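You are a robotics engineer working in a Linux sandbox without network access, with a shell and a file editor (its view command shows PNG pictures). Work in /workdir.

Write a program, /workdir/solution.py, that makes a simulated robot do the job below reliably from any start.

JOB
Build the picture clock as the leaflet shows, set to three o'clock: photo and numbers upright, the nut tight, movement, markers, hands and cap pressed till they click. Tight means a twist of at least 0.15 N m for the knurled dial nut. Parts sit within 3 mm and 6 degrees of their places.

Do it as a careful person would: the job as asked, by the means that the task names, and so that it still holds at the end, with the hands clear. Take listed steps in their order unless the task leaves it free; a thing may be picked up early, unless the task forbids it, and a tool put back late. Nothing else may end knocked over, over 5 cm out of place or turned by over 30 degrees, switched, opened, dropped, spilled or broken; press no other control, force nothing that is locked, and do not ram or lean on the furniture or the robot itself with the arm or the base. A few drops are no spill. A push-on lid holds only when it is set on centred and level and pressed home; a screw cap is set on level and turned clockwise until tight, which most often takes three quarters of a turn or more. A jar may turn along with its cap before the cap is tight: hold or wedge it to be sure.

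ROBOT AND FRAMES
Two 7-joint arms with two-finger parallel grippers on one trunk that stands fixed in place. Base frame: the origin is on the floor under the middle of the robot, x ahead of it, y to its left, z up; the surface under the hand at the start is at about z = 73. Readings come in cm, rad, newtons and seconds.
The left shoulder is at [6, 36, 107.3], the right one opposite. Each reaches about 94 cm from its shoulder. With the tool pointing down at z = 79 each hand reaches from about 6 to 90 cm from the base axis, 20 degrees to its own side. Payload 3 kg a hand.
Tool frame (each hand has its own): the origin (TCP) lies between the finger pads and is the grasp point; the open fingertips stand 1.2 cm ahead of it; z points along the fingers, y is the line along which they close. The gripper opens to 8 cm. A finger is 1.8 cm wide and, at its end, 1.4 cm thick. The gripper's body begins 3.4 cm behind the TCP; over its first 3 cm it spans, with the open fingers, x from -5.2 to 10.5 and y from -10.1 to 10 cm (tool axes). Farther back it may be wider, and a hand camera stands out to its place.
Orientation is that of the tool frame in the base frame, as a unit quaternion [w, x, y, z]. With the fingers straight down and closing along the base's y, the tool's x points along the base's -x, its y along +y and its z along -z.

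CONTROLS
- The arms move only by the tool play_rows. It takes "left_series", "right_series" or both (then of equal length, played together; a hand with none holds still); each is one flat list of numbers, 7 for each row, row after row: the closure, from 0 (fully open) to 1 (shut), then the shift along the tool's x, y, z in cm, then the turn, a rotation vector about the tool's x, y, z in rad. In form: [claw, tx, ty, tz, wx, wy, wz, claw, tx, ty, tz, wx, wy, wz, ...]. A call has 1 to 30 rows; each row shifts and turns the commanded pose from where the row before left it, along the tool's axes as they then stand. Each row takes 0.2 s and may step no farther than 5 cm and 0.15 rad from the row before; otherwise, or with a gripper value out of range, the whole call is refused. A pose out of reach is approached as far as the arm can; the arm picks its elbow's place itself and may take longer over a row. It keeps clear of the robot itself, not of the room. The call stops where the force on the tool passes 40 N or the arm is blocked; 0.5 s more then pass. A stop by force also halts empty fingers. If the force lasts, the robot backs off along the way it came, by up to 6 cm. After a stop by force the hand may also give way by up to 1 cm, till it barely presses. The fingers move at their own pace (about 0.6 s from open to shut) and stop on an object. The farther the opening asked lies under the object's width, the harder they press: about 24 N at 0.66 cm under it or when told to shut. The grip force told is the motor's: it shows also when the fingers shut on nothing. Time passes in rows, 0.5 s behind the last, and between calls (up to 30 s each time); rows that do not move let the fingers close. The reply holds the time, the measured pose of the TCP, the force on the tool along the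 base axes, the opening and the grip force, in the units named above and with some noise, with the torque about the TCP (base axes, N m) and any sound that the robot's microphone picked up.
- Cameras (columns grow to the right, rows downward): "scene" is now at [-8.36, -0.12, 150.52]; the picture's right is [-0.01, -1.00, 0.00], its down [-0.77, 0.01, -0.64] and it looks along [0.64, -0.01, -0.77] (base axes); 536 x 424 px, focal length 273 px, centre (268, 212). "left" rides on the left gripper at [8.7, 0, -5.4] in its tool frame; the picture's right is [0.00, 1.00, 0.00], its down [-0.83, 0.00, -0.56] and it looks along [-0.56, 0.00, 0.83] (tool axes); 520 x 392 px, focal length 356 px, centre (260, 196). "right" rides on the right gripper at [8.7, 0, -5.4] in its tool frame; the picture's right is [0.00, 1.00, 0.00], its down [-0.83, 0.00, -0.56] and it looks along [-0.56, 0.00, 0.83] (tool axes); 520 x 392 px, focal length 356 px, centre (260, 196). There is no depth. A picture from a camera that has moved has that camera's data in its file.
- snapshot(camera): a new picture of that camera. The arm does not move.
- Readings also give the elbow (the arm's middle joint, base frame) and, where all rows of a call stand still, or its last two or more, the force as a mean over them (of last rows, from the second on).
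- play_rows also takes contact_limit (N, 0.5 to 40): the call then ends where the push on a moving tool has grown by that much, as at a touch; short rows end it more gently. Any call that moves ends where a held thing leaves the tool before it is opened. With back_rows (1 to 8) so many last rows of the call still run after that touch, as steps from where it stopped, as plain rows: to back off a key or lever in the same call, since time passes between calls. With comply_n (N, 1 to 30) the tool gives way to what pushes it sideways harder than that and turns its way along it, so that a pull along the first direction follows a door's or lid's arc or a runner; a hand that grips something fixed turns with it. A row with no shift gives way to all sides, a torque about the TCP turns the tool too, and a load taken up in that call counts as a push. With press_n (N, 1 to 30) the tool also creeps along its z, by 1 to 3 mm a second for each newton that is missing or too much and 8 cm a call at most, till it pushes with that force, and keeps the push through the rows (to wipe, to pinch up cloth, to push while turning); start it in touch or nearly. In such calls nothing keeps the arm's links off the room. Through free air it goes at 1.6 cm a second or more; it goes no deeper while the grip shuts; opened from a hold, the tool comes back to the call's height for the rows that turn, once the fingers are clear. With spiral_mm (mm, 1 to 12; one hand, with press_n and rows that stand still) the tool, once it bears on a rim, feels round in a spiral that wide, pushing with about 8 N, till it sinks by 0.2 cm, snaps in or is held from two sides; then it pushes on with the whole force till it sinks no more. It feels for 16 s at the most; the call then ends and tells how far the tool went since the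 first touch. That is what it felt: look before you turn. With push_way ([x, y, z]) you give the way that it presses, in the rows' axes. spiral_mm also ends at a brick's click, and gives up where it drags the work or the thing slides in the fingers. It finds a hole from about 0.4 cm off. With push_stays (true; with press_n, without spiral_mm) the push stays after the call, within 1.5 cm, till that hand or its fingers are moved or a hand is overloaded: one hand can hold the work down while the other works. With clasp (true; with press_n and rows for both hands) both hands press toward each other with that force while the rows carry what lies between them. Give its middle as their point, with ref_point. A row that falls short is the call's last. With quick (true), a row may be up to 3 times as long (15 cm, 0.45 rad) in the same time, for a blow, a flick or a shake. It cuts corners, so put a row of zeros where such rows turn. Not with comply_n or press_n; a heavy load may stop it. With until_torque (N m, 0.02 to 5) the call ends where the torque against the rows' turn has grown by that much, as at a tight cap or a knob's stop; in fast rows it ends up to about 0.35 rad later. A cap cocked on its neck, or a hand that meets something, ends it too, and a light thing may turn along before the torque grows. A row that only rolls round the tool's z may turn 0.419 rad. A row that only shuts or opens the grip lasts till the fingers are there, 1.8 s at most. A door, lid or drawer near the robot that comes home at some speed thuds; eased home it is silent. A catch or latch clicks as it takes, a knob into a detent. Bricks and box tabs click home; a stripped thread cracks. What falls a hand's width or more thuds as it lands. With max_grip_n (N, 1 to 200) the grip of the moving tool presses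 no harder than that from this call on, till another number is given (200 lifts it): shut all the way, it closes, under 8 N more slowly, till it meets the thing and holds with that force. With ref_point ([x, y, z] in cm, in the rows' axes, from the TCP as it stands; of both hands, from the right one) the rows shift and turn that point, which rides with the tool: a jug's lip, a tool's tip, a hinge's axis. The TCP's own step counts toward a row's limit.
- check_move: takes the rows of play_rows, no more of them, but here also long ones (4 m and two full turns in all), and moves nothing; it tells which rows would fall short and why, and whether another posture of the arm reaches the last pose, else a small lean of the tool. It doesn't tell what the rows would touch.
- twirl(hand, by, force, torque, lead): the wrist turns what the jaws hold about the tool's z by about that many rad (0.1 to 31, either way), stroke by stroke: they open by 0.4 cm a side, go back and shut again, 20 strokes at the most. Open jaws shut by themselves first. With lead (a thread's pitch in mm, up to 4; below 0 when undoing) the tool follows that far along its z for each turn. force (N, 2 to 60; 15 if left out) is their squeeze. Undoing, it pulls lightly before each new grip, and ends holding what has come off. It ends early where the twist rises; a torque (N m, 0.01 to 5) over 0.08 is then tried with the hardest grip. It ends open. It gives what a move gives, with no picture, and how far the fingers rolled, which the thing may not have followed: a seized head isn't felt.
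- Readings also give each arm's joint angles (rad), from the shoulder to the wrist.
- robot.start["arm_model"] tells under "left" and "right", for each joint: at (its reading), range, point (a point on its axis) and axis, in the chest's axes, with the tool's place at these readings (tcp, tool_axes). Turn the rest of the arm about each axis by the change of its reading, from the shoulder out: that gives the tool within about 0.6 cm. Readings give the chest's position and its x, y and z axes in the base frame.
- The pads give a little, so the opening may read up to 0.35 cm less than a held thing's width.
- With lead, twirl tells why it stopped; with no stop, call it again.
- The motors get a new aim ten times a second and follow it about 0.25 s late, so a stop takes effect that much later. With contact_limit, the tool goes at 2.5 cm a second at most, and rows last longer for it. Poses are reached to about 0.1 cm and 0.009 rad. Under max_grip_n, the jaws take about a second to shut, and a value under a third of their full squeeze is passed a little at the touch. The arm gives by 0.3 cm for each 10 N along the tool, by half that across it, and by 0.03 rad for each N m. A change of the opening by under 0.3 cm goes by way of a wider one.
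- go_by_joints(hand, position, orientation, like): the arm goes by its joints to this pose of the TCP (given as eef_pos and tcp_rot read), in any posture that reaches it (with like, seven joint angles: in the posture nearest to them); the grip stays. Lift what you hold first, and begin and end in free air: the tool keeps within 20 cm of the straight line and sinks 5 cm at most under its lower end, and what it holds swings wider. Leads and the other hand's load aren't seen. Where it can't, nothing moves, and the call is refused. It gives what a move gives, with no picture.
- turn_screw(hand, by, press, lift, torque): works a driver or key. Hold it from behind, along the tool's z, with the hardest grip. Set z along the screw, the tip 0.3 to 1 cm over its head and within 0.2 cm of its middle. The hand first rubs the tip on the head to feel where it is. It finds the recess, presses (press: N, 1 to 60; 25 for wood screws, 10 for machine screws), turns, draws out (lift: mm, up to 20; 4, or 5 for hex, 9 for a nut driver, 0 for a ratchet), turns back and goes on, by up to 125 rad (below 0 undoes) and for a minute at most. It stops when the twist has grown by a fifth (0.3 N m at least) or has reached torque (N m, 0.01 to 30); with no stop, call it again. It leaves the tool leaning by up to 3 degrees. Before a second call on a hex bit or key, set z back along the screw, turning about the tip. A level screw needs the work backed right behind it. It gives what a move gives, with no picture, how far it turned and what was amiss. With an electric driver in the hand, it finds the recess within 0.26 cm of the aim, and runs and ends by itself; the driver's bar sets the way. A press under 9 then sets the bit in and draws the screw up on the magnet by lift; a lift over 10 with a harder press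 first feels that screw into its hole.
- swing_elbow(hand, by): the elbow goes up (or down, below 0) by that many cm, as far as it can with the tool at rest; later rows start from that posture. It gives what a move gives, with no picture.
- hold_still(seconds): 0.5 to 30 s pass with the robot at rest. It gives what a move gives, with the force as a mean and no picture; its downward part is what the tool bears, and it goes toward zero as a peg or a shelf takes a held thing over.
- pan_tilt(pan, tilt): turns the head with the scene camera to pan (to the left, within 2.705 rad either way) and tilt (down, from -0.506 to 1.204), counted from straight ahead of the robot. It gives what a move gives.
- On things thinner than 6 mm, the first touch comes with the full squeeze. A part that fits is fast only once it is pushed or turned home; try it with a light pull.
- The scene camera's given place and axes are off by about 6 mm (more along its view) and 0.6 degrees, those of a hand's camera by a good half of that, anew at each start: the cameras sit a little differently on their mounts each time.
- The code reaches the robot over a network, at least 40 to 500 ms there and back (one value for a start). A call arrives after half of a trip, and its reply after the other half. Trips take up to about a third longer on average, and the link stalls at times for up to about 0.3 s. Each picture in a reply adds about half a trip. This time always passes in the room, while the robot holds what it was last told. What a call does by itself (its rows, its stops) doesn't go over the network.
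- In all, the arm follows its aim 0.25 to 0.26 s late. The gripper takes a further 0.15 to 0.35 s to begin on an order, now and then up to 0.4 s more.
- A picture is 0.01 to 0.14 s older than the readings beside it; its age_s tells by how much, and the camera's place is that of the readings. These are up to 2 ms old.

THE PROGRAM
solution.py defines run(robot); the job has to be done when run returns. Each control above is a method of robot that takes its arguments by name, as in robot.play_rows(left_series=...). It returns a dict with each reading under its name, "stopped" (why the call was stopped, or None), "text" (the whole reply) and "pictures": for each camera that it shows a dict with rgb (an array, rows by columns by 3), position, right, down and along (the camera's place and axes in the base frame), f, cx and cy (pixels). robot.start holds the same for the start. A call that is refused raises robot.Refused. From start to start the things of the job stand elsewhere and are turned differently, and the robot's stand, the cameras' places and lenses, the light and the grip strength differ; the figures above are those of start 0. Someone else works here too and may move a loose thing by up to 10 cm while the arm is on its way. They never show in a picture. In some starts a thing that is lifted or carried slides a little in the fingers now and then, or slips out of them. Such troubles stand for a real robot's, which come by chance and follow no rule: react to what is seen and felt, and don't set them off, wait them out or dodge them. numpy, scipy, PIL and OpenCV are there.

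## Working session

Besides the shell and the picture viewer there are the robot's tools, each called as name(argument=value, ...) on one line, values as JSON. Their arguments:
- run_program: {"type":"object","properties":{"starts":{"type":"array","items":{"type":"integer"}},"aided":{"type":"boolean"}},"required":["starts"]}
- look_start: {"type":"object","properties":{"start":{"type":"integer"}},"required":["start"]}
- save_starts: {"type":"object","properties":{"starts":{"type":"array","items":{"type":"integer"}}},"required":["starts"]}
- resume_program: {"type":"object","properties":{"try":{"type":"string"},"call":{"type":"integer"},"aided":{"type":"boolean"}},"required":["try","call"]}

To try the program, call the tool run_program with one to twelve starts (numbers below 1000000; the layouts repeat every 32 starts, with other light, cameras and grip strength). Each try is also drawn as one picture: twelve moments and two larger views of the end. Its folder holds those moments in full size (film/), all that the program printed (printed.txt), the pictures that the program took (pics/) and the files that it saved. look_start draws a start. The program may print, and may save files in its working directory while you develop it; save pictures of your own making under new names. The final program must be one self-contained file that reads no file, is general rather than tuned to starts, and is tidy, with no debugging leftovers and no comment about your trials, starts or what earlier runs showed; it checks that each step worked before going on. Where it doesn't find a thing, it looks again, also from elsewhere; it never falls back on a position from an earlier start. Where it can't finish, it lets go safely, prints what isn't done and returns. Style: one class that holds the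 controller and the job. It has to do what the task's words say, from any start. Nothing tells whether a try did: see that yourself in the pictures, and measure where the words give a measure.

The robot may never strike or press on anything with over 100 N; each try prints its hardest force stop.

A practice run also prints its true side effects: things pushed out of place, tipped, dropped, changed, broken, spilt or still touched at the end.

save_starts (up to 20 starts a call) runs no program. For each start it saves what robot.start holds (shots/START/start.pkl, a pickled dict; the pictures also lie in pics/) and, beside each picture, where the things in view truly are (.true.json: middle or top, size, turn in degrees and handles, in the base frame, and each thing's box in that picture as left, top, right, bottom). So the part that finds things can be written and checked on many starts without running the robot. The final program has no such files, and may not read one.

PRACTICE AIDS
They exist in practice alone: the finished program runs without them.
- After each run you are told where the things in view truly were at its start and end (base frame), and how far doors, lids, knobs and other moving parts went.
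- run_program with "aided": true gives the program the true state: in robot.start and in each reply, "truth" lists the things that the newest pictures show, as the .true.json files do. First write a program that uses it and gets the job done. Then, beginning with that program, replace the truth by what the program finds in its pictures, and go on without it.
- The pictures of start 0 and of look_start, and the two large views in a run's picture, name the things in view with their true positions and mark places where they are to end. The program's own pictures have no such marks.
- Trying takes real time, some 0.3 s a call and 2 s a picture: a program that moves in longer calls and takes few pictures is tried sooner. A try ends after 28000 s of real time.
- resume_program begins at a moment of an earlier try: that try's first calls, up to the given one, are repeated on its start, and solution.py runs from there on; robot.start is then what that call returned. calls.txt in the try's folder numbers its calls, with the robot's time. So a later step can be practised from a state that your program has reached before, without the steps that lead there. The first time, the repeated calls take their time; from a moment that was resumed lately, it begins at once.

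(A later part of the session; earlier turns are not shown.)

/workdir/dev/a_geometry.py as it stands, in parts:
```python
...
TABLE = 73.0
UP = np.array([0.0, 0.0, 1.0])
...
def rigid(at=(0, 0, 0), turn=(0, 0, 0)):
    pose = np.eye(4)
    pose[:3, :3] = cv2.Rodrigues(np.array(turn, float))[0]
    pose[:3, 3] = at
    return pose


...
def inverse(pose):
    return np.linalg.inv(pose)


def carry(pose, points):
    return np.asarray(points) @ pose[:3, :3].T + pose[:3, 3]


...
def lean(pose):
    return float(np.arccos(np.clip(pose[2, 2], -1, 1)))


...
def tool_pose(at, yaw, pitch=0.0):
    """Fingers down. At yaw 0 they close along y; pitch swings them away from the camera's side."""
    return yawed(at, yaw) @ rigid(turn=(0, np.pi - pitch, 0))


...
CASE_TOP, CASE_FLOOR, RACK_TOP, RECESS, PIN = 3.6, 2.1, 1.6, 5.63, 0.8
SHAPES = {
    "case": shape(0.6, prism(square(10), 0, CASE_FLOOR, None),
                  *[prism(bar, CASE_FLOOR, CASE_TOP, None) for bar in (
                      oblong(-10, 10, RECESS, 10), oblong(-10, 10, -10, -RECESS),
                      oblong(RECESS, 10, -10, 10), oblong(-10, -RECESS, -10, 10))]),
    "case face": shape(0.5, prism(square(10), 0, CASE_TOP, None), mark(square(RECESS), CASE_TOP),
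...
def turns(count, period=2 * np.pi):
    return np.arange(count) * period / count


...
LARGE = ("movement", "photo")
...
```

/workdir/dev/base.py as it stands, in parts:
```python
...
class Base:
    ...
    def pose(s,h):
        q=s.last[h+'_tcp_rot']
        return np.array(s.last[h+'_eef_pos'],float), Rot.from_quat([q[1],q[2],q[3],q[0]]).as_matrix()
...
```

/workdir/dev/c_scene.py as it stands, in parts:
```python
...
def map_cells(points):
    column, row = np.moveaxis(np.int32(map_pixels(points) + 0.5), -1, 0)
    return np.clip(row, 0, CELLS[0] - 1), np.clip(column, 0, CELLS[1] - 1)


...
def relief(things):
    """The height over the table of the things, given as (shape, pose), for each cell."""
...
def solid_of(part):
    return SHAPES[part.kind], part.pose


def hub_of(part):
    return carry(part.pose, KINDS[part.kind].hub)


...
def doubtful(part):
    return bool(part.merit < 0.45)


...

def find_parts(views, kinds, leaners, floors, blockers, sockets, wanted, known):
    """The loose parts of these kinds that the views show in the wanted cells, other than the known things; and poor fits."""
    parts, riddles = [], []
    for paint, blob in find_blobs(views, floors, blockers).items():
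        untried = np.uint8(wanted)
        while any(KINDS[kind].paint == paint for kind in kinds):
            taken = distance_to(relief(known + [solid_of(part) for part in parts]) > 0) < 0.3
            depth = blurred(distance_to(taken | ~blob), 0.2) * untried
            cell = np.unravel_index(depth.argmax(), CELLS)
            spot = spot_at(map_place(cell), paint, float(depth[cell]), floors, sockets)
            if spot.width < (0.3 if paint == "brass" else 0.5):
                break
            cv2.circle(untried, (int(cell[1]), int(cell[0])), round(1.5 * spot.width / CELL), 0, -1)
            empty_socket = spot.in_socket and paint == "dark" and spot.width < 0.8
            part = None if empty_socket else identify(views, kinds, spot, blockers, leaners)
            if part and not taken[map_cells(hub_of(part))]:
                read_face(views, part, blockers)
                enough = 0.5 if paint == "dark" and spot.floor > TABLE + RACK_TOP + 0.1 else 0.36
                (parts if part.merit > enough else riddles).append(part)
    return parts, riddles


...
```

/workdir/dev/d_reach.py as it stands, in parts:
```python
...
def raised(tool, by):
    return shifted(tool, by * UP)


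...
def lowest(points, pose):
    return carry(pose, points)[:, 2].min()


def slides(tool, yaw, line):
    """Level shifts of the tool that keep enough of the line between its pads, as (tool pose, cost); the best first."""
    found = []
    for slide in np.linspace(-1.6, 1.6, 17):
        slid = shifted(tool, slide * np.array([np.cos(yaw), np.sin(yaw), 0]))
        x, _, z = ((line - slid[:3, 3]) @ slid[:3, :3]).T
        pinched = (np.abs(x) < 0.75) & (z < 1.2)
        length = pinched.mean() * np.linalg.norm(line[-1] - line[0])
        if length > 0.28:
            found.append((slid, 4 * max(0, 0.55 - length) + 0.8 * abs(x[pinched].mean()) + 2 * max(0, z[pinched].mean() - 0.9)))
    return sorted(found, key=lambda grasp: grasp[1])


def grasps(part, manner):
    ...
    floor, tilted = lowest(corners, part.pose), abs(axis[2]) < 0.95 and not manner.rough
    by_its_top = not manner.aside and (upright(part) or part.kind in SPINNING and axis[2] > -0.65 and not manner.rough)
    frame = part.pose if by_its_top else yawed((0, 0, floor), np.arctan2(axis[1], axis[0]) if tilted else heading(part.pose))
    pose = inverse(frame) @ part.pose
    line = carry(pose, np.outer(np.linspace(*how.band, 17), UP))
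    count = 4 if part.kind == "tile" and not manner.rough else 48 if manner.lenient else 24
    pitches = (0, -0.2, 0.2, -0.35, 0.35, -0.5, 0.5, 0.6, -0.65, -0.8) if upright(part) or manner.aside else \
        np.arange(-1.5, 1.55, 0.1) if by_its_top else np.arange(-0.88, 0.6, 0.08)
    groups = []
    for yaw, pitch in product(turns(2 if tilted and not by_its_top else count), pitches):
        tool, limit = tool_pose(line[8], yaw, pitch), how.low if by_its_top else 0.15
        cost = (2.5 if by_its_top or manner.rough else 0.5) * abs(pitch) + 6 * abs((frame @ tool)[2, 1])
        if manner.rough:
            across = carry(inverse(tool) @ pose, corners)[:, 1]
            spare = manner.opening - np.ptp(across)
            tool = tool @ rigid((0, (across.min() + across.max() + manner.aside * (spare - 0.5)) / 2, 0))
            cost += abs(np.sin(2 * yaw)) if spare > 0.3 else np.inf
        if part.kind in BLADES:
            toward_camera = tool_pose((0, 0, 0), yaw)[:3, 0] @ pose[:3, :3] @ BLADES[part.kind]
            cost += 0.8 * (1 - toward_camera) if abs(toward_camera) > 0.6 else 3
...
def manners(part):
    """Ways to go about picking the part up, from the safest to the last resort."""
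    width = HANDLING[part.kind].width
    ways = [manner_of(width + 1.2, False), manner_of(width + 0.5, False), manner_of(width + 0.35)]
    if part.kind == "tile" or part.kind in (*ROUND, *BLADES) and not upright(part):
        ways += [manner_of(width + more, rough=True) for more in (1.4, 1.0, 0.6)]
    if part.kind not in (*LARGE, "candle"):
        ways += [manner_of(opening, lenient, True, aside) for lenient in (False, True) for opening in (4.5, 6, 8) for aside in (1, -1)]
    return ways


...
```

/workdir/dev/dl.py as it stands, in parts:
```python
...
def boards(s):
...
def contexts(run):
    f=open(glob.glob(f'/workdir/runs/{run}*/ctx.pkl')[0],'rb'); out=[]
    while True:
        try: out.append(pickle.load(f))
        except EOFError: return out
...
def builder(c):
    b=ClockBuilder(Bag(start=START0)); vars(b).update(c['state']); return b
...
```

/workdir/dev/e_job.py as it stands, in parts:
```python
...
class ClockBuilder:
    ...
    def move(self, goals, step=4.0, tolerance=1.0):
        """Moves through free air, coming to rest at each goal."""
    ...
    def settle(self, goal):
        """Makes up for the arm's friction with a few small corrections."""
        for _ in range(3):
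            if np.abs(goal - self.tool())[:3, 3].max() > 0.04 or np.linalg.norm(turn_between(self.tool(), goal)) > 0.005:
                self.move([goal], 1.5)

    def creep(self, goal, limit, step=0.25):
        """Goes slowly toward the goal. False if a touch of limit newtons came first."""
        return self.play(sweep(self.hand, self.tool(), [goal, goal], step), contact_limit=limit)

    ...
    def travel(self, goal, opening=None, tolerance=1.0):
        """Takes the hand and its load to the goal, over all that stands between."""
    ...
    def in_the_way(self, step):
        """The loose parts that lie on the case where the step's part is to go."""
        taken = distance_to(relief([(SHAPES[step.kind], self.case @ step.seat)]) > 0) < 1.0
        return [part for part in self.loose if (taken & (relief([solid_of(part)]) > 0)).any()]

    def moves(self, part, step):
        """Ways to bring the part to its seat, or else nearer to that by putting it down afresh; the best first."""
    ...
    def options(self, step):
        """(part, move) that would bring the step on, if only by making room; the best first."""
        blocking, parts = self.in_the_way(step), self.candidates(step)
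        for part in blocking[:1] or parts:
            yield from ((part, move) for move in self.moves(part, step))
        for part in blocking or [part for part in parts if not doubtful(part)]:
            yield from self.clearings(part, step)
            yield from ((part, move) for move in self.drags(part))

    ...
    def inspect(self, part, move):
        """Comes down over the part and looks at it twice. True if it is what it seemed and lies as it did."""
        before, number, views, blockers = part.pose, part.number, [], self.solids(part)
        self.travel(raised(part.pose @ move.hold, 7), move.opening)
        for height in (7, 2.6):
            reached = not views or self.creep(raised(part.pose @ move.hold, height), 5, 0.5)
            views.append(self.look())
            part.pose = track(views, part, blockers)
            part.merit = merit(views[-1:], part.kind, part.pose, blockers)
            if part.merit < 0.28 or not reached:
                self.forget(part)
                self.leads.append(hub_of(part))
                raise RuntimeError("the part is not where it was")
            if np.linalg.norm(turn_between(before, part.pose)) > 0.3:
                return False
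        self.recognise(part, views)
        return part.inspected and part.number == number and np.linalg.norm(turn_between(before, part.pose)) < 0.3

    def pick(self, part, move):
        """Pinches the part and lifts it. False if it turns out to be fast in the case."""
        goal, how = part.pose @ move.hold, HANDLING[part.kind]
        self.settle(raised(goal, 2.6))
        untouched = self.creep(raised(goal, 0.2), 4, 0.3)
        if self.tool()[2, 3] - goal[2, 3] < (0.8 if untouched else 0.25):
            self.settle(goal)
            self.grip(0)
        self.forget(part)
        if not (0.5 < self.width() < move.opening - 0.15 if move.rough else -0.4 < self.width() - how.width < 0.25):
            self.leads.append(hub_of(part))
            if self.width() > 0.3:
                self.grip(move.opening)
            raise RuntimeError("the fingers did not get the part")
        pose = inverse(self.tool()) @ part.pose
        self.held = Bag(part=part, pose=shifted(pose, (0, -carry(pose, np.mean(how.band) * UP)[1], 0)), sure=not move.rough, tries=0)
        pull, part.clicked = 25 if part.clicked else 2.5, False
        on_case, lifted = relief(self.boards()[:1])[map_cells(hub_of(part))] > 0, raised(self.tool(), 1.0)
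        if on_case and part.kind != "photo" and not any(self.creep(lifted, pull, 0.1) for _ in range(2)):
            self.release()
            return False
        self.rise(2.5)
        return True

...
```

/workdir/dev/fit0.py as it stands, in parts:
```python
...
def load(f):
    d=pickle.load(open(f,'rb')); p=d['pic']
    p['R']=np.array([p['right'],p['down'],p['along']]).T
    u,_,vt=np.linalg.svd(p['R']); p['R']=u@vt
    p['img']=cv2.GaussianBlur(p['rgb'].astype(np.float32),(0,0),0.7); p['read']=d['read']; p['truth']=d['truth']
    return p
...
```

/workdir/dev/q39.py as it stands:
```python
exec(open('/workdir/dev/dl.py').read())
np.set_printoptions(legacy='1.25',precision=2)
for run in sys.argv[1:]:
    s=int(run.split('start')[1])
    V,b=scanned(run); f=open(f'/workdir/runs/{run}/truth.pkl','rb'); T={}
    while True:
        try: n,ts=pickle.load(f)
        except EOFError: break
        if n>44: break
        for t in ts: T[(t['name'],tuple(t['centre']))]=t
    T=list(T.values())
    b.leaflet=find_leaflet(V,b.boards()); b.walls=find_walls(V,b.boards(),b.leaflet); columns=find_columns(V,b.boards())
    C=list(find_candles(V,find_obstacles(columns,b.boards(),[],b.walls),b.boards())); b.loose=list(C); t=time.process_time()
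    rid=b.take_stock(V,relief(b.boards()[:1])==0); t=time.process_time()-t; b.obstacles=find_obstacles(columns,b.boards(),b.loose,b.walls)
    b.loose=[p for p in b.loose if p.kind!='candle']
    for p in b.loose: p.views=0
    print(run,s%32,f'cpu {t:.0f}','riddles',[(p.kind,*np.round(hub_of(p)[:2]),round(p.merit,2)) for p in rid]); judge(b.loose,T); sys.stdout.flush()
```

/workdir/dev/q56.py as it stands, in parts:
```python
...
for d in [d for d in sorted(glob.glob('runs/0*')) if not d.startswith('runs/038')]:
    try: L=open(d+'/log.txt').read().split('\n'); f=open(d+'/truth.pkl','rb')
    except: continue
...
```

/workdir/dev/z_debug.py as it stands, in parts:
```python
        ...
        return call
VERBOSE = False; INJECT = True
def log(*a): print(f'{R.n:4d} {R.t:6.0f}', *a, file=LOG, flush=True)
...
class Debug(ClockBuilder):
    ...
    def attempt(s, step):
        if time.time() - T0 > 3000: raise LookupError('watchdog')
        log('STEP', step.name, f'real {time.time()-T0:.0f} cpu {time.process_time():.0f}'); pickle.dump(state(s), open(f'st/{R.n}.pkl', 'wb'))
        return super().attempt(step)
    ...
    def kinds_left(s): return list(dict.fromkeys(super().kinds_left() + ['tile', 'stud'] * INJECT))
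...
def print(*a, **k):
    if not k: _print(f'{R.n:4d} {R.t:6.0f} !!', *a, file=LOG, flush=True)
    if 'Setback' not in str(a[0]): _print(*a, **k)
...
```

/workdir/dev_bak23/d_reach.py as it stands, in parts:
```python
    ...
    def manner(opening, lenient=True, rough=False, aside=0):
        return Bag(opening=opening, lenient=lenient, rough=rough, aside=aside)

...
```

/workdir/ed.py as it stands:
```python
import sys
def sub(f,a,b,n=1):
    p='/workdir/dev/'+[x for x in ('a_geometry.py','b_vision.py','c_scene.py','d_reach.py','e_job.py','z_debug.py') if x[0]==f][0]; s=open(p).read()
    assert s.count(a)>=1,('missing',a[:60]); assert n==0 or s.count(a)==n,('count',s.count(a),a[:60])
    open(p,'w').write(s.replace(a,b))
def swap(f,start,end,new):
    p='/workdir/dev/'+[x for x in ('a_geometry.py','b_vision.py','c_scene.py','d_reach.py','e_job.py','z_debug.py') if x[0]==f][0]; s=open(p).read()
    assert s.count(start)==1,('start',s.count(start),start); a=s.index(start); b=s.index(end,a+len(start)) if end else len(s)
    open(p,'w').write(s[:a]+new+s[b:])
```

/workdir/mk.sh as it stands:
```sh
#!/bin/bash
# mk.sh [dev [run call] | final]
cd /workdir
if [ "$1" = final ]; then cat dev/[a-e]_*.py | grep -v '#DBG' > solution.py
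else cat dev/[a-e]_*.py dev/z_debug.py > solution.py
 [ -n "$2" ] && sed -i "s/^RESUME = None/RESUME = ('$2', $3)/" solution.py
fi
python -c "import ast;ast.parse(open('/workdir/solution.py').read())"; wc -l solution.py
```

```bash
cd /workdir; cp -r dev dev_bak27; cat > /tmp/e.py <<'E'
from ed import *
sub('c','''def find_parts(views, kinds''','''def sunken(part, floors):
    """Whether much of the part would lie inside what it is to rest on."""
    points = carry(part.pose, SHAPES[part.kind].points)
    return np.mean(points[:, 2] < TABLE + floors[map_cells(points)] - PIN - 0.3) > 0.3


def find_parts(views, kinds''')
sub('c','''if part and not taken[map_cells(hub_of(part))]:''','''if part and not taken[map_cells(hub_of(part))] and not sunken(part, floors):''')
sub('e','''        return [part for part in self.loose if (taken & (relief([solid_of(part)]) > 0)).any()]''',
'''        return [part for part in self.loose if part.kind in self.kinds_left() and (taken & (relief([solid_of(part)]) > 0)).any()]''')
sub('e','''for part in blocking[:1] or parts:''','''for part in blocking[:1] + parts:''')
sub('e','''for part in blocking or [part for part in parts if not doubtful(part)]:''','''for part in blocking + [part for part in parts if not doubtful(part)]:''')
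sub('d','''    groups = []
    for yaw, pitch in product(turns(2 if tilted and not by_its_top else count), pitches):
        tool, limit = tool_pose(line[8], yaw, pitch), how.low if by_its_top else 0.15
        cost = (2.5 if by_its_top or manner.rough else 0.5) * abs(pitch) + 6 * abs((frame @ tool)[2, 1])''',
'''    limits = [how.low] if by_its_top else (0.15, 0.6, 1.05) if on_case(part) else [0.15]
    groups = []
    for yaw, pitch, limit in product(turns(2 if tilted and not by_its_top else count), pitches, limits):
        tool = tool_pose(line[8], yaw, pitch)
        cost = (2.5 if by_its_top or manner.rough else 0.5) * abs(pitch) + 6 * abs((frame @ tool)[2, 1]) + 2 * (limit - limits[0])''')
sub('d','''def slides(tool''','''def on_case(part):
    return lowest(SHAPES[part.kind].corners, part.pose) > TABLE + RACK_TOP + 0.3


def short_of(part, tool, by):
    """The tool that far short of its grasp on the part: above it, or drawn back from under a tipped movement's box."""
    return tool @ rigid(-by * UP) if part.kind == "movement" and lean(part.pose) > 1.7 else raised(tool, by)


def slides(tool''')
sub('d','''    if part.kind not in (*LARGE, "candle"):''','''    if part.kind not in (*LARGE, "candle") and not on_case(part):''')
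sub('e','''self.travel(raised(part.pose @ move.hold, 7), move.opening)''','''self.travel(short_of(part, part.pose @ move.hold, 7), move.opening)''')
sub('e','''self.creep(raised(part.pose @ move.hold, height), 5, 0.5)''','''self.creep(short_of(part, part.pose @ move.hold, height), 5, 0.5)''')
sub('e','''        self.settle(raised(goal, 2.6))
        untouched = self.creep(raised(goal, 0.2), 4, 0.3)''','''        self.settle(short_of(part, goal, 2.6))
        untouched = self.creep(short_of(part, goal, 0.2), 4, 0.3)''')
sub('e','''        on_case, lifted = relief(self.boards()[:1])[map_cells(hub_of(part))] > 0, raised(self.tool(), 1.0)
        if on_case and part.kind''','''        over_case, lifted = relief(self.boards()[:1])[map_cells(hub_of(part))] > 0, raised(self.tool(), 1.0)
        if over_case and part.kind''')
E
python /tmp/e.py; sed -i 's/INJECT = True/INJECT = False/; s/T0 > 3000/T0 > 4200/' dev/z_debug.py; ./mk.sh dev
cat > /tmp/q.py <<'E'
exec(open('/workdir/dev/dl.py').read())
for run,name in (('039_start211','tile'),('039_start213','minute'),('039_start206','hour'),('039_start209','movement')):
    ns=sorted(int(f[:-4]) for f in os.listdir(f'/workdir/runs/{run}/st'))
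    c=[c for c in contexts(run) if any(p.kind==name and (on_case(p) or lean(p.pose)>2 and name=='movement') for p in c['state']['loose'])][0]
    b=builder(c); b.walls,b.obstacles=map(np.float32,pickle.load(open(f'/workdir/runs/{run}/maps71.pkl','rb')))
    p=[p for p in b.loose if p.kind==name and (on_case(p) or lean(p.pose)>2 and name=='movement')][0]; t=time.time(); b.failures=[]
    m=next(b.moves(p,b.steps[len(b.fitted)]),None)
    print(run,inverse(b.case)@p.pose[:,3],round(lean(p.pose),2),m and (m.hand,m.final,m.rough,m.opening,round(m.cost,1),(p.pose@m.hold)[:3,3]),round(time.time()-t),flush=True)
E
(timeout 200 python /tmp/q.py > /tmp/o1 2>&1 &) ; timeout 200 python dev/q39.py 039_start201 039_start206; sleep 2; cat /tmp/o1
```

```text
2154 solution.py
039_start201 9 cpu 43 riddles [('movement', 23.0, -24.0, 0.2), ('tile', 83.0, -25.0, 0.22), ('minute', 86.0, -16.0, 0.26), ('minute', 25.0, -14.0, 0.24), ('minute', 85.0, -23.0, 0.22), ('minute', 86.0, -15.0, 0.26), ('minute', 85.0, -22.0, 0.29), ('tile', 84.0, -17.0, 0.25), ('minute', 85.0, -20.0, 0.27), ('minute', 85.0, -20.0, 0.28), ('minute', 86.0, -13.0, 0.24), ('minute', 86.0, -8.0, 0.21), ('minute', 85.0, -27.0, 0.24), ('tile', 85.0, -10.0, 0.22), ('minute', 86.0, -12.0, 0.22), ('minute', 86.0, -5.0, 0.19), ('minute', 86.0, -7.0, 0.22), ('minute', 85.0, -27.0, 0.23), ('minute', 66.0, 52.0, 0.3), ('minute', 25.0, -14.0, 0.23)]
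   extra [('movement', 0, 23, -19, 0.4)]
   good 18 [0.52 0.55 0.57 0.6 ] err 0.19
039_start206 14 cpu 55 riddles [('movement', 87.0, -35.0, 0.18), ('movement', 84.0, -37.0, 0.26), ('movement', 85.0, -25.0, 0.34), ('movement', 83.0, 48.0, 0.27), ('tile', 80.0, -20.0, 0.22), ('tile', 80.0, -19.0, 0.22), ('tile', 80.0, -12.0, 0.25), ('tile', 80.0, -24.0, 0.25), ('minute', 81.0, 45.0, 0.27), ('minute', 82.0, -13.0, 0.24), ('minute', 81.0, 48.0, 0.28), ('minute', 81.0, -10.0, 0.24), ('tile', 80.0, -15.0, 0.24), ('tile', 81.0, -26.0, 0.2), ('minute', 82.0, -28.0, 0.25), ('minute', 63.0, 52.0, 0.2), ('minute', 63.0, 52.0, 0.2), ('tile', 21.0, -19.0, 0.26), ('tile', 21.0, -18.0, 0.3), ('tile', 80.0, 47.0, 0.3), ('tile', 52.0, 62.0, 0.21), ('tile', 80.0, -15.0, 0.27), ('minute', 81.0, -3.0, 0.25), ('minute', 81.0, -3.0, 0.25), ('tile', 80.0, -17.0, 0.24), ('minute', 81.0, -3.0, 0.25), ('tile', 80.0, -21.0, 0.26), ('tile', 79.0, -0.0, 0.22), ('tile', 79.0, -0.0, 0.23), ('tile', 80.0, -15.0, 0.27)]
   extra []
   good 18 [0.51 0.51 0.52 0.53] err 0.1
039_start211 [-4.093  4.32   3.136  1.   ] 0.85 ('right', False, False, 3.8, np.float64(3.6), array([69.537, -2.58 , 78.018])) 1
039_start213 [ 4.562 -3.337  2.7    1.   ] 0.0 None 4
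039_start206 [ 0.455 -3.759  3.618  1.   ] 3.06 None 16
039_start209 [ 13.788 -21.294   3.786   1.   ] 2.21 ('left', False, False, 2.4, np.float64(9.3), array([ 39.562, -16.916,  75.53 ])) 2
```

run_program(starts=[300,301,302,303,304,305,306,307,308,309], aided=false)

```text
start 300: the program ran to its end; ended at 1235 s after 708 calls; force stops 0; side effects: none; picture: runs/040_start300/film.png
truly, at the start (base frame, cm): square clock case middle [68.4, -15.7, 74.8], turned -90.0 degrees; lake photo dial middle [57.2, -35.2, 73.7], turned -23.0 degrees; clock movement middle [59.5, -48.5, 76.1], turned 129.0 degrees; knurled dial nut middle [75.1, -30.4, 73.4], turned -69.0 degrees; number twelve tile middle [43.9, 10.0, 73.8], turned -117.0 degrees; number three tile middle [46.7, -7.6, 73.8], turned -97.0 degrees; number six tile middle [46.6, -16.1, 73.8], turned -86.0 degrees; number nine tile middle [60.4, 10.2, 74.7], turned -90.0 degrees; round hour stud middle [77.2, 13.3, 73.8], turned 161.0 degrees; round hour stud middle [78.3, 7.2, 73.8], turned -66.0 degrees; round hour stud middle [77.2, -2.6, 73.8], turned 91.0 degrees; round hour stud middle [71.1, 23.2, 73.8], turned 177.0 degrees; round hour stud middle [61.8, 21.9, 73.8], turned 123.0 degrees; round hour stud middle [51.2, -9.2, 73.8], turned 95.0 degrees; round hour stud middle [81.2, -0.2, 73.8], turned -70.0 degrees; short hour hand middle [48.2, -23.3, 73.4], turned -26.0 degrees
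truly, at the end (base frame, cm): square clock case middle [67.5, -16.5, 74.8], turned -97.0 degrees; lake photo dial middle [66.2, -16.3, 76.0], turned -97.0 degrees; clock movement middle [65.5, -16.2, 76.7], turned -97.0 degrees; knurled dial nut middle [66.2, -16.3, 77.1], turned -153.0 degrees; number twelve tile middle [73.9, -17.3, 76.7], turned -97.0 degrees; number three tile middle [65.3, -24.1, 76.7], turned -97.0 degrees; number six tile middle [58.5, -15.4, 76.7], turned -97.0 degrees; number nine tile middle [67.2, -8.6, 76.7], turned -97.0 degrees; round hour stud middle [59.0, -10.9, 76.7], turned 62.0 degrees; round hour stud middle [71.6, -9.1, 76.7], turned -100.0 degrees; round hour stud middle [57.9, -19.8, 76.7], turned 177.0 degrees; round hour stud middle [62.7, -8.0, 76.7], turned -154.0 degrees; round hour stud middle [73.4, -21.8, 76.7], turned 117.0 degrees; round hour stud middle [60.8, -23.5, 76.7], turned 72.0 degrees; round hour stud middle [69.7, -24.6, 76.7], turned 73.0 degrees; round hour stud middle [74.5, -12.8, 76.7], turned -9.0 degrees
The clock is built and set to three o'clock.

start 301: the program ran to its end; ended at 1304 s after 655 calls; force stops 1, the hardest at 40 N; side effects: none; picture: runs/040_start301/film.png
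truly, at the start (base frame, cm): square clock case middle [69.3, -18.0, 74.8], turned -90.0 degrees; lake photo dial middle [62.9, -40.5, 73.7], turned -84.0 degrees; clock movement middle [73.7, -56.1, 76.1], turned -113.0 degrees; knurled dial nut middle [53.1, -32.0, 73.4], turned -76.0 degrees; number twelve tile middle [85.9, 4.5, 73.8], turned 140.0 degrees; number three tile middle [41.7, -1.7, 73.8], turned 7.0 degrees; number six tile middle [80.8, -5.1, 73.8], turned 108.0 degrees; number nine tile middle [51.9, -23.7, 73.8], turned -40.0 degrees; round hour stud middle [51.9, 12.9, 73.8], turned -81.0 degrees; round hour stud middle [83.4, 9.7, 73.8], turned -64.0 degrees; round hour stud middle [53.4, -5.2, 73.8], turned 175.0 degrees; round hour stud middle [78.1, 9.3, 73.8], turned 96.0 degrees; round hour stud middle [80.9, -0.5, 73.8], turned 36.0 degrees; round hour stud middle [52.0, -11.2, 73.8], turned -74.0 degrees; short hour hand middle [59.5, -53.2, 73.4], turned -175.0 degrees; long minute hand middle [78.9, -41.3, 73.4], turned 89.0 degrees
truly, at the end (base frame, cm): square clock case middle [68.9, -18.1, 74.8], turned -90.0 degrees; lake photo dial middle [67.6, -18.0, 76.0], turned -90.0 degrees; knurled dial nut middle [67.6, -18.1, 77.1], turned -164.0 degrees; number twelve tile middle [75.4, -18.0, 76.7], turned -90.0 degrees; number three tile middle [67.7, -25.9, 76.7], turned -91.0 degrees; number six tile middle [59.8, -18.1, 76.7], turned -89.0 degrees; number nine tile middle [67.6, -10.3, 76.7], turned -89.0 degrees; round hour stud middle [72.2, -25.8, 76.7], turned 50.0 degrees; round hour stud middle [59.8, -13.6, 76.7], turned -33.0 degrees; round hour stud middle [63.1, -10.3, 76.7], turned 175.0 degrees; round hour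 stud middle [75.5, -22.5, 76.7], turned -155.0 degrees; round hour stud middle [72.1, -10.2, 76.7], turned 6.0 degrees; round hour stud middle [63.2, -25.9, 76.7], turned -176.0 degrees; round hour stud middle [75.4, -13.5, 76.7], turned 88.0 degrees; round hour stud middle [59.9, -22.6, 76.7], turned -42.0 degrees; short hour hand middle [67.7, -19.7, 78.0], turned -89.0 degrees
The clock is built and set to three o'clock.

start 302: the program ran to its end; ended at 1891 s after 931 calls; force stops 0; side effects: none; picture: runs/040_start302/film.png
truly, at the start (base frame, cm): square clock case middle [64.4, -10.0, 74.8], turned -90.0 degrees; lake photo dial middle [61.0, -49.6, 73.7], turned 84.0 degrees; clock movement middle [73.9, -54.3, 76.1], turned -174.0 degrees; knurled dial nut middle [44.8, -38.2, 73.4], turned 55.0 degrees; number twelve tile middle [41.3, -6.4, 73.8], turned -81.0 degrees; number three tile middle [78.1, 17.1, 73.8], turned -174.0 degrees; number six tile middle [44.3, -15.2, 73.8], turned 76.0 degrees; number nine tile middle [80.1, 23.3, 73.8], turned 94.0 degrees; round hour stud middle [66.8, 28.1, 73.7], turned -135.0 degrees; round hour stud middle [43.6, -22.3, 73.8], turned -43.0 degrees; round hour stud middle [49.8, -9.4, 73.8], turned 33.0 degrees; round hour stud middle [73.6, 25.9, 73.8], turned 169.0 degrees; round hour stud middle [72.7, 12.6, 73.8], turned -17.0 degrees; short hour hand middle [92.8, -37.5, 73.4], turned -120.0 degrees; long minute hand middle [83.6, -39.5, 73.4], turned -131.0 degrees; domed center cap middle [66.9, -32.3, 73.6], turned 147.0 degrees
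truly, at the end (base frame, cm): square clock case middle [64.0, -10.6, 74.8], turned -89.0 degrees; lake photo dial middle [62.7, -10.7, 76.0], turned -89.0 degrees; knurled dial nut middle [62.7, -10.7, 77.1], turned 71.0 degrees; number twelve tile middle [70.5, -10.5, 76.7], turned -89.0 degrees; number three tile middle [62.9, -18.5, 76.7], turned -90.0 degrees; number six tile middle [54.9, -10.8, 76.7], turned -89.0 degrees; number nine tile middle [62.6, -2.9, 76.7], turned -89.0 degrees; round hour stud middle [67.1, -2.8, 76.7], turned 138.0 degrees; round hour stud middle [55.0, -15.3, 76.7], turned -72.0 degrees; round hour stud middle [58.4, -18.5, 76.7], turned 38.0 degrees; round hour stud middle [67.4, -18.4, 76.7], turned -132.0 degrees; round hour stud middle [70.6, -15.0, 76.7], turned -134.0 degrees; round hour stud middle [54.9, -6.3, 76.7], turned -130.0 degrees; round hour stud middle [70.5, -6.0, 76.7], turned -75.0 degrees; short hour hand middle [62.8, -12.3, 78.0], turned -89.0 degrees; long minute hand middle [65.4, -10.6, 78.9], turned -88.0 degrees
The clock is built and set to three o'clock.

start 303: the program ran to its end; ended at 1274 s after 689 calls; force stops 0; side effects: none; picture: runs/040_start303/film.png
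truly, at the start (base frame, cm): square clock case middle [70.3, -22.0, 74.8], turned -89.0 degrees; lake photo dial middle [66.6, -43.8, 73.7], turned -166.0 degrees; clock movement middle [73.6, -59.7, 76.1], turned -87.0 degrees; knurled dial nut middle [77.2, -47.9, 73.4], turned -115.0 degrees; number twelve tile middle [53.8, 6.0, 73.8], turned -44.0 degrees; number six tile middle [77.7, -3.6, 73.8], turned -12.0 degrees; number nine tile middle [48.1, 3.0, 73.8], turned 118.0 degrees; round hour stud middle [53.3, -13.8, 73.8], turned -51.0 degrees; round hour stud middle [53.3, -19.1, 73.8], turned -163.0 degrees; short hour hand middle [53.4, -33.0, 73.4], turned -128.0 degrees; long minute hand middle [83.6, -53.2, 73.4], turned -147.0 degrees; domed center cap middle [54.7, -52.0, 73.6], turned 37.0 degrees; drip pan middle [57.0, 44.5, 73.5], turned -90.0 degrees; finial foot middle [57.0, 35.5, 73.9], turned -90.0 degrees; three-rod base middle [70.0, 56.5, 82.0], turned -90.0 degrees; ball bead middle [66.0, 35.5, 74.4], turned -90.0 degrees
truly, at the end (base frame, cm): square clock case middle [69.6, -22.2, 74.8], turned -89.0 degrees; lake photo dial middle [68.3, -22.2, 76.0], turned -89.0 degrees; clock movement middle [67.6, -22.2, 76.7], turned -89.0 degrees; knurled dial nut middle [68.3, -22.2, 77.1], turned -97.0 degrees; number twelve tile middle [76.1, -22.1, 76.7], turned -90.0 degrees; number three tile middle [68.4, -30.0, 76.7], turned -89.0 degrees; number six tile middle [60.5, -22.4, 76.7], turned -90.0 degrees; number nine tile middle [68.1, -14.4, 76.7], turned -88.0 degrees; round hour stud middle [60.4, -17.9, 76.7], turned -51.0 degrees; round hour stud middle [76.0, -17.6, 76.7], turned 71.0 degrees; round hour stud middle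 [63.9, -30.1, 76.7], turned -176.0 degrees; round hour stud middle [63.6, -14.5, 76.7], turned -16.0 degrees; round hour stud middle [76.2, -26.6, 76.7], turned 122.0 degrees; round hour stud middle [72.6, -14.3, 76.7], turned -15.0 degrees; round hour stud middle [60.6, -26.9, 76.7], turned -175.0 degrees; round hour stud middle [72.9, -29.9, 76.7], turned 10.0 degrees
The clock is built and set to three o'clock.

start 304: the program ran to its end; ended at 1132 s after 637 calls; force stops 0; side effects: none; picture: runs/040_start304/film.png
truly, at the start (base frame, cm): square clock case middle [60.3, -23.4, 74.8], turned -91.0 degrees; lake photo dial middle [74.7, -58.3, 73.7], turned -112.0 degrees; clock movement middle [60.0, -50.3, 76.1], turned -152.0 degrees; knurled dial nut middle [33.9, -32.6, 73.4], turned 24.0 degrees; number twelve tile middle [49.0, 10.4, 73.8], turned 5.0 degrees; number three tile middle [44.8, 0.5, 73.8], turned -72.0 degrees; number six tile middle [43.0, -21.4, 73.8], turned -162.0 degrees; number nine tile middle [74.0, 12.7, 73.8], turned 2.0 degrees; round hour stud middle [79.5, -11.7, 73.8], turned -13.0 degrees; round hour stud middle [61.4, -9.5, 73.8], turned 127.0 degrees; round hour stud middle [48.5, 19.4, 73.8], turned 112.0 degrees; round hour stud middle [84.1, 11.5, 73.8], turned -173.0 degrees; round hour stud middle [53.6, -9.2, 73.8], turned 94.0 degrees; round hour stud middle [78.4, 9.4, 73.8], turned -128.0 degrees; round hour stud middle [73.5, -2.7, 73.8], turned 116.0 degrees; short hour hand middle [36.9, -38.5, 73.4], turned -1.0 degrees
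truly, at the end (base frame, cm): square clock case middle [59.6, -23.8, 74.8], turned -92.0 degrees; lake photo dial middle [58.3, -23.8, 76.0], turned -92.0 degrees; knurled dial nut middle [58.3, -23.7, 77.1], turned 41.0 degrees; number twelve tile middle [66.1, -24.0, 76.7], turned -92.0 degrees; number three tile middle [58.1, -31.5, 76.7], turned -92.0 degrees; number six tile middle [50.5, -23.5, 76.7], turned -92.0 degrees; number nine tile middle [58.5, -15.9, 76.7], turned -92.0 degrees; round hour stud middle [50.4, -28.0, 76.7], turned 45.0 degrees; round hour stud middle [66.0, -28.5, 76.7], turned -143.0 degrees; round hour stud middle [62.6, -31.7, 76.7], turned 95.0 degrees; round hour stud middle [63.0, -16.1, 76.7], turned 170.0 degrees; round hour stud middle [53.6, -31.4, 76.7], turned 93.0 degrees; round hour stud middle [50.6, -19.0, 76.7], turned -112.0 degrees; round hour stud middle [54.0, -15.8, 76.7], turned -162.0 degrees; round hour stud middle [66.2, -19.5, 76.7], turned 41.0 degrees; short hour hand middle [58.3, -25.4, 78.0], turned -91.0 degrees
The clock is built and set to three o'clock.

start 305: the program ran to its end; ended at 1358 s after 686 calls; force stops 0; side effects: none; picture: runs/040_start305/film.png
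truly, at the start (base frame, cm): square clock case middle [65.0, -2.2, 74.8], turned -90.0 degrees; lake photo dial middle [36.6, -10.9, 73.7], turned -100.0 degrees; clock movement middle [35.2, -31.3, 76.1], turned 73.0 degrees; knurled dial nut middle [63.3, -17.2, 73.4], turned 72.0 degrees; number twelve tile middle [47.6, 1.6, 73.8], turned 72.0 degrees; number three tile middle [68.3, 10.3, 73.9], turned 81.0 degrees; number six tile middle [41.4, 0.9, 73.8], turned -163.0 degrees; number nine tile middle [49.9, 28.7, 73.8], turned 98.0 degrees; round hour stud middle [73.4, 19.4, 73.8], turned -56.0 degrees; round hour stud middle [65.1, 36.5, 73.8], turned 159.0 degrees; round hour stud middle [73.5, 26.8, 73.8], turned 56.0 degrees; round hour stud middle [80.8, 28.5, 73.8], turned -34.0 degrees; round hour stud middle [74.4, 15.7, 73.8], turned -139.0 degrees; short hour hand middle [91.7, -27.8, 73.4], turned -89.0 degrees; long minute hand middle [58.2, -23.7, 73.4], turned 69.0 degrees; domed center cap middle [65.8, -24.2, 73.6], turned 10.0 degrees
truly, at the end (base frame, cm): square clock case middle [64.5, -2.2, 74.8], turned -92.0 degrees; lake photo dial middle [63.3, -2.2, 76.0], turned -92.0 degrees; clock movement middle [62.5, -2.1, 76.7], turned -92.0 degrees; knurled dial nut middle [63.2, -2.1, 77.1], turned 76.0 degrees; number twelve tile middle [71.0, -2.4, 76.7], turned -93.0 degrees; number three tile middle [63.0, -9.9, 76.7], turned -93.0 degrees; number six tile middle [55.4, -1.9, 76.7], turned -92.0 degrees; number nine tile middle [63.5, 5.7, 76.7], turned -91.0 degrees; round hour stud middle [71.2, 2.1, 76.7], turned -149.0 degrees; round hour stud middle [55.6, 2.6, 76.7], turned 127.0 degrees; round hour stud middle [58.5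, -9.8, 76.7], turned -66.0 degrees; round hour stud middle [68.0, 5.5, 76.7], turned -65.0 degrees; round hour stud middle [70.9, -6.9, 76.7], turned 22.0 degrees; round hour stud middle [55.3, -6.4, 76.7], turned -51.0 degrees; round hour stud middle [67.5, -10.1, 76.7], turned -111.0 degrees; round hour stud middle [59.0, 5.8, 76.7], turned -158.0 degrees
The clock is built and set to three o'clock.

start 306: the program ran to its end; ended at 1262 s after 749 calls; force stops 0; side effects: none; picture: runs/040_start306/film.png
truly, at the start (base frame, cm): square clock case middle [66.1, -21.1, 74.8], turned -86.0 degrees; lake photo dial middle [59.1, -44.7, 73.7], turned 180.0 degrees; clock movement middle [57.1, -61.4, 76.1], turned 36.0 degrees; knurled dial nut middle [38.4, -51.7, 73.4], turned -118.0 degrees; number twelve tile middle [76.3, 16.6, 73.8], turned 66.0 degrees; number three tile middle [74.1, 8.9, 73.8], turned 1.0 degrees; number six tile middle [74.1, 3.5, 73.8], turned -31.0 degrees; number nine tile middle [35.4, -7.3, 73.8], turned 37.0 degrees; round hour stud middle [46.9, -12.2, 73.8], turned -146.0 degrees; round hour stud middle [47.7, 9.6, 73.8], turned 150.0 degrees; round hour stud middle [82.0, 8.2, 73.8], turned 140.0 degrees; round hour stud middle [46.6, 5.4, 73.8], turned 2.0 degrees; round hour stud middle [76.4, -5.5, 73.8], turned -62.0 degrees; round hour stud middle [51.3, -13.4, 73.8], turned -45.0 degrees; short hour hand middle [71.5, -36.8, 73.4], turned 88.0 degrees; long minute hand middle [75.6, -55.1, 73.4], turned 79.0 degrees
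truly, at the end (base frame, cm): square clock case middle [65.6, -21.3, 74.8], turned -85.0 degrees; lake photo dial middle [64.3, -21.4, 76.0], turned -85.0 degrees; clock movement middle [63.6, -21.4, 76.7], turned -85.0 degrees; knurled dial nut middle [64.3, -21.4, 77.1], turned -29.0 degrees; number twelve tile middle [72.1, -20.7, 76.7], turned -84.0 degrees; number three tile middle [65.0, -29.1, 76.7], turned -85.0 degrees; number six tile middle [56.5, -22.1, 76.7], turned -85.0 degrees; number nine tile middle [63.6, -13.6, 76.7], turned -85.0 degrees; round hour stud middle [69.5, -28.7, 76.7], turned -125.0 degrees; round hour stud middle [72.5, -25.1, 76.7], turned 127.0 degrees; round hour stud middle [68.1, -13.2, 76.7], turned -127.0 degrees; round hour stud middle [60.5, -29.5, 76.7], turned 10.0 degrees; round hour stud middle [59.1, -14.0, 76.7], turned 135.0 degrees; round hour stud middle [71.6, -16.2, 76.7], turned -40.0 degrees; round hour stud middle [56.1, -17.6, 76.7], turned 18.0 degrees; round hour stud middle [56.9, -26.6, 76.7], turned 4.0 degrees
The clock is built and set to three o'clock.

start 307: the program ran to its end; ended at 1275 s after 644 calls; force stops 0; side effects: none; picture: runs/040_start307/film.png
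truly, at the start (base frame, cm): square clock case middle [66.7, -5.8, 74.8], turned -91.0 degrees; lake photo dial middle [70.5, -32.2, 73.7], turned -21.0 degrees; clock movement middle [36.1, -16.4, 76.1], turned -105.0 degrees; knurled dial nut middle [63.0, -49.2, 73.4], turned 114.0 degrees; number twelve tile middle [49.7, 0.2, 73.8], turned 66.0 degrees; number three tile middle [48.5, 16.2, 73.8], turned 17.0 degrees; number six tile middle [51.1, 34.9, 73.8], turned -5.0 degrees; number nine tile middle [75.4, 13.2, 73.8], turned 15.0 degrees; round hour stud middle [73.6, 21.7, 73.8], turned -89.0 degrees; round hour stud middle [85.6, 16.1, 73.8], turned 113.0 degrees; round hour stud middle [80.7, 30.7, 73.8], turned -103.0 degrees; round hour stud middle [79.1, 39.9, 73.8], turned 137.0 degrees; round hour stud middle [77.0, 8.2, 73.8], turned -96.0 degrees; domed center cap middle [63.8, -42.9, 73.6], turned 132.0 degrees; marker rack middle [61.0, 22.5, 73.8], turned -90.0 degrees; short candle middle [61.0, 39.5, 77.4], turned -90.0 degrees
truly, at the end (base frame, cm): square clock case middle [66.2, -5.6, 74.8], turned -91.0 degrees; lake photo dial middle [64.9, -5.6, 76.0], turned -91.0 degrees; clock movement middle [64.2, -5.6, 76.7], turned -91.0 degrees; knurled dial nut middle [64.9, -5.6, 77.1], turned 146.0 degrees; number twelve tile middle [72.7, -5.8, 76.7], turned -91.0 degrees; number three tile middle [64.7, -13.4, 76.7], turned -91.0 degrees; number six tile middle [57.1, -5.4, 76.7], turned -91.0 degrees; number nine tile middle [65.1, 2.2, 76.7], turned -91.0 degrees; round hour stud middle [60.6, 2.3, 76.7], turned 14.0 degrees; round hour stud middle [57.0, -9.9, 76.7], turned 95.0 degrees; round hour stud middle [72.6, -10.3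, 76.7], turned -164.0 degrees; round hour stud middle [72.8, -1.3, 76.7], turned 179.0 degrees; round hour stud middle [60.2, -13.3, 76.7], turned -137.0 degrees; round hour stud middle [69.2, -13.5, 76.7], turned 25.0 degrees; round hour stud middle [57.2, -0.9, 76.7], turned 170.0 degrees; round hour stud middle [69.6, 2.1, 76.7], turned -127.0 degrees
The clock is built and set to three o'clock.

start 308: the program ran to its end; ended at 1440 s after 779 calls; force stops 0; side effects: none; picture: runs/040_start308/film.png
truly, at the start (base frame, cm): square clock case middle [69.3, -13.0, 74.8], turned -90.0 degrees; lake photo dial middle [58.4, -37.9, 73.7], turned 1.0 degrees; clock movement middle [58.6, -51.4, 76.1], turned 147.0 degrees; knurled dial nut middle [76.2, -45.3, 73.4], turned -15.0 degrees; number twelve tile middle [80.3, 23.5, 73.8], turned 180.0 degrees; number three tile middle [52.0, 21.7, 73.8], turned 0.0 degrees; number six tile middle [77.9, 9.1, 73.8], turned -113.0 degrees; number nine tile middle [53.3, 2.4, 73.8], turned -68.0 degrees; round hour stud middle [81.6, 2.1, 73.8], turned 46.0 degrees; round hour stud middle [61.7, 30.1, 73.8], turned -116.0 degrees; round hour stud middle [48.2, -0.3, 73.8], turned -152.0 degrees; round hour stud middle [53.5, -4.3, 73.8], turned -141.0 degrees; round hour stud middle [62.9, 25.8, 73.8], turned -13.0 degrees; round hour stud middle [48.6, 7.9, 73.8], turned -70.0 degrees; round hour stud middle [54.9, 16.9, 73.8], turned -179.0 degrees; round hour stud middle [84.2, 10.1, 73.8], turned 98.0 degrees
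truly, at the end (base frame, cm): square clock case middle [70.0, -12.4, 74.8], turned -91.0 degrees; lake photo dial middle [68.8, -12.4, 76.0], turned -91.0 degrees; knurled dial nut middle [68.8, -12.4, 77.1], turned -3.0 degrees; number twelve tile middle [76.5, -12.6, 76.7], turned -90.0 degrees; number three tile middle [68.6, -20.2, 76.7], turned -91.0 degrees; number six tile middle [61.0, -12.2, 76.7], turned -92.0 degrees; number nine tile middle [68.9, -4.6, 76.7], turned -92.0 degrees; round hour stud middle [64.4, -4.5, 76.7], turned 59.0 degrees; round hour stud middle [76.4, -17.1, 76.7], turned 137.0 degrees; round hour stud middle [60.8, -16.7, 76.7], turned -122.0 degrees; round hour stud middle [61.1, -7.7, 76.7], turned -113.0 degrees; round hour stud middle [73.4, -4.7, 76.7], turned -74.0 degrees; round hour stud middle [73.1, -20.3, 76.7], turned -86.0 degrees; round hour stud middle [64.1, -20.1, 76.7], turned 165.0 degrees; round hour stud middle [76.7, -8.1, 76.7], turned 67.0 degrees; short hour hand middle [68.7, -14.1, 78.0], turned -91.0 degrees
The clock is built and set to three o'clock.

start 309: the program ran to its end; ended at 1259 s after 702 calls; force stops 0; side effects: none; picture: runs/040_start309/film.png
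truly, at the start (base frame, cm): square clock case middle [74.6, -14.6, 74.8], turned -92.0 degrees; lake photo dial middle [79.7, -54.4, 73.7], turned -25.0 degrees; clock movement middle [67.6, -37.5, 76.1], turned 88.0 degrees; knurled dial nut middle [81.8, -36.0, 73.4], turned -95.0 degrees; number twelve tile middle [69.8, 0.0, 73.8], turned -107.0 degrees; number three tile middle [88.4, 16.1, 73.8], turned -77.0 degrees; number six tile middle [76.4, -0.4, 73.8], turned 82.0 degrees; number nine tile middle [57.4, -0.5, 73.8], turned -60.0 degrees; round hour stud middle [82.6, 16.0, 73.8], turned -22.0 degrees; round hour stud middle [82.8, -0.7, 73.8], turned -178.0 degrees; round hour stud middle [88.2, 5.4, 73.8], turned -4.0 degrees; round hour stud middle [58.0, -14.5, 73.8], turned 71.0 degrees; round hour stud middle [65.1, -30.8, 73.8], turned 85.0 degrees; short hour hand middle [78.2, -30.0, 73.4], turned -170.0 degrees; long minute hand middle [54.7, -40.0, 73.4], turned 163.0 degrees; domed center cap middle [85.4, -30.6, 73.6], turned -16.0 degrees
truly, at the end (base frame, cm): square clock case middle [74.2, -15.1, 74.8], turned -92.0 degrees; lake photo dial middle [73.0, -15.1, 76.0], turned -92.0 degrees; clock movement middle [72.3, -15.0, 76.7], turned -92.0 degrees; knurled dial nut middle [73.0, -15.1, 77.1], turned -89.0 degrees; number twelve tile middle [80.7, -15.4, 76.7], turned -92.0 degrees; number three tile middle [72.6, -22.9, 76.7], turned -93.0 degrees; number six tile middle [65.2, -14.7, 76.7], turned -93.0 degrees; number nine tile middle [73.3, -7.3, 76.7], turned -93.0 degrees; round hour stud middle [80.9, -10.9, 76.7], turned -27.0 degrees; round hour stud middle [77.8, -7.5, 76.7], turned -11.0 degrees; round hour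 stud middle [65.4, -10.2, 76.7], turned 58.0 degrees; round hour stud middle [80.6, -19.9, 76.7], turned 119.0 degrees; round hour stud middle [68.1, -22.7, 76.7], turned 8.0 degrees; round hour stud middle [77.1, -23.1, 76.7], turned -3.0 degrees; round hour stud middle [68.8, -7.1, 76.7], turned 158.0 degrees; round hour stud middle [65.0, -19.2, 76.7], turned 129.0 degrees
The clock is built and set to three o'clock.
```

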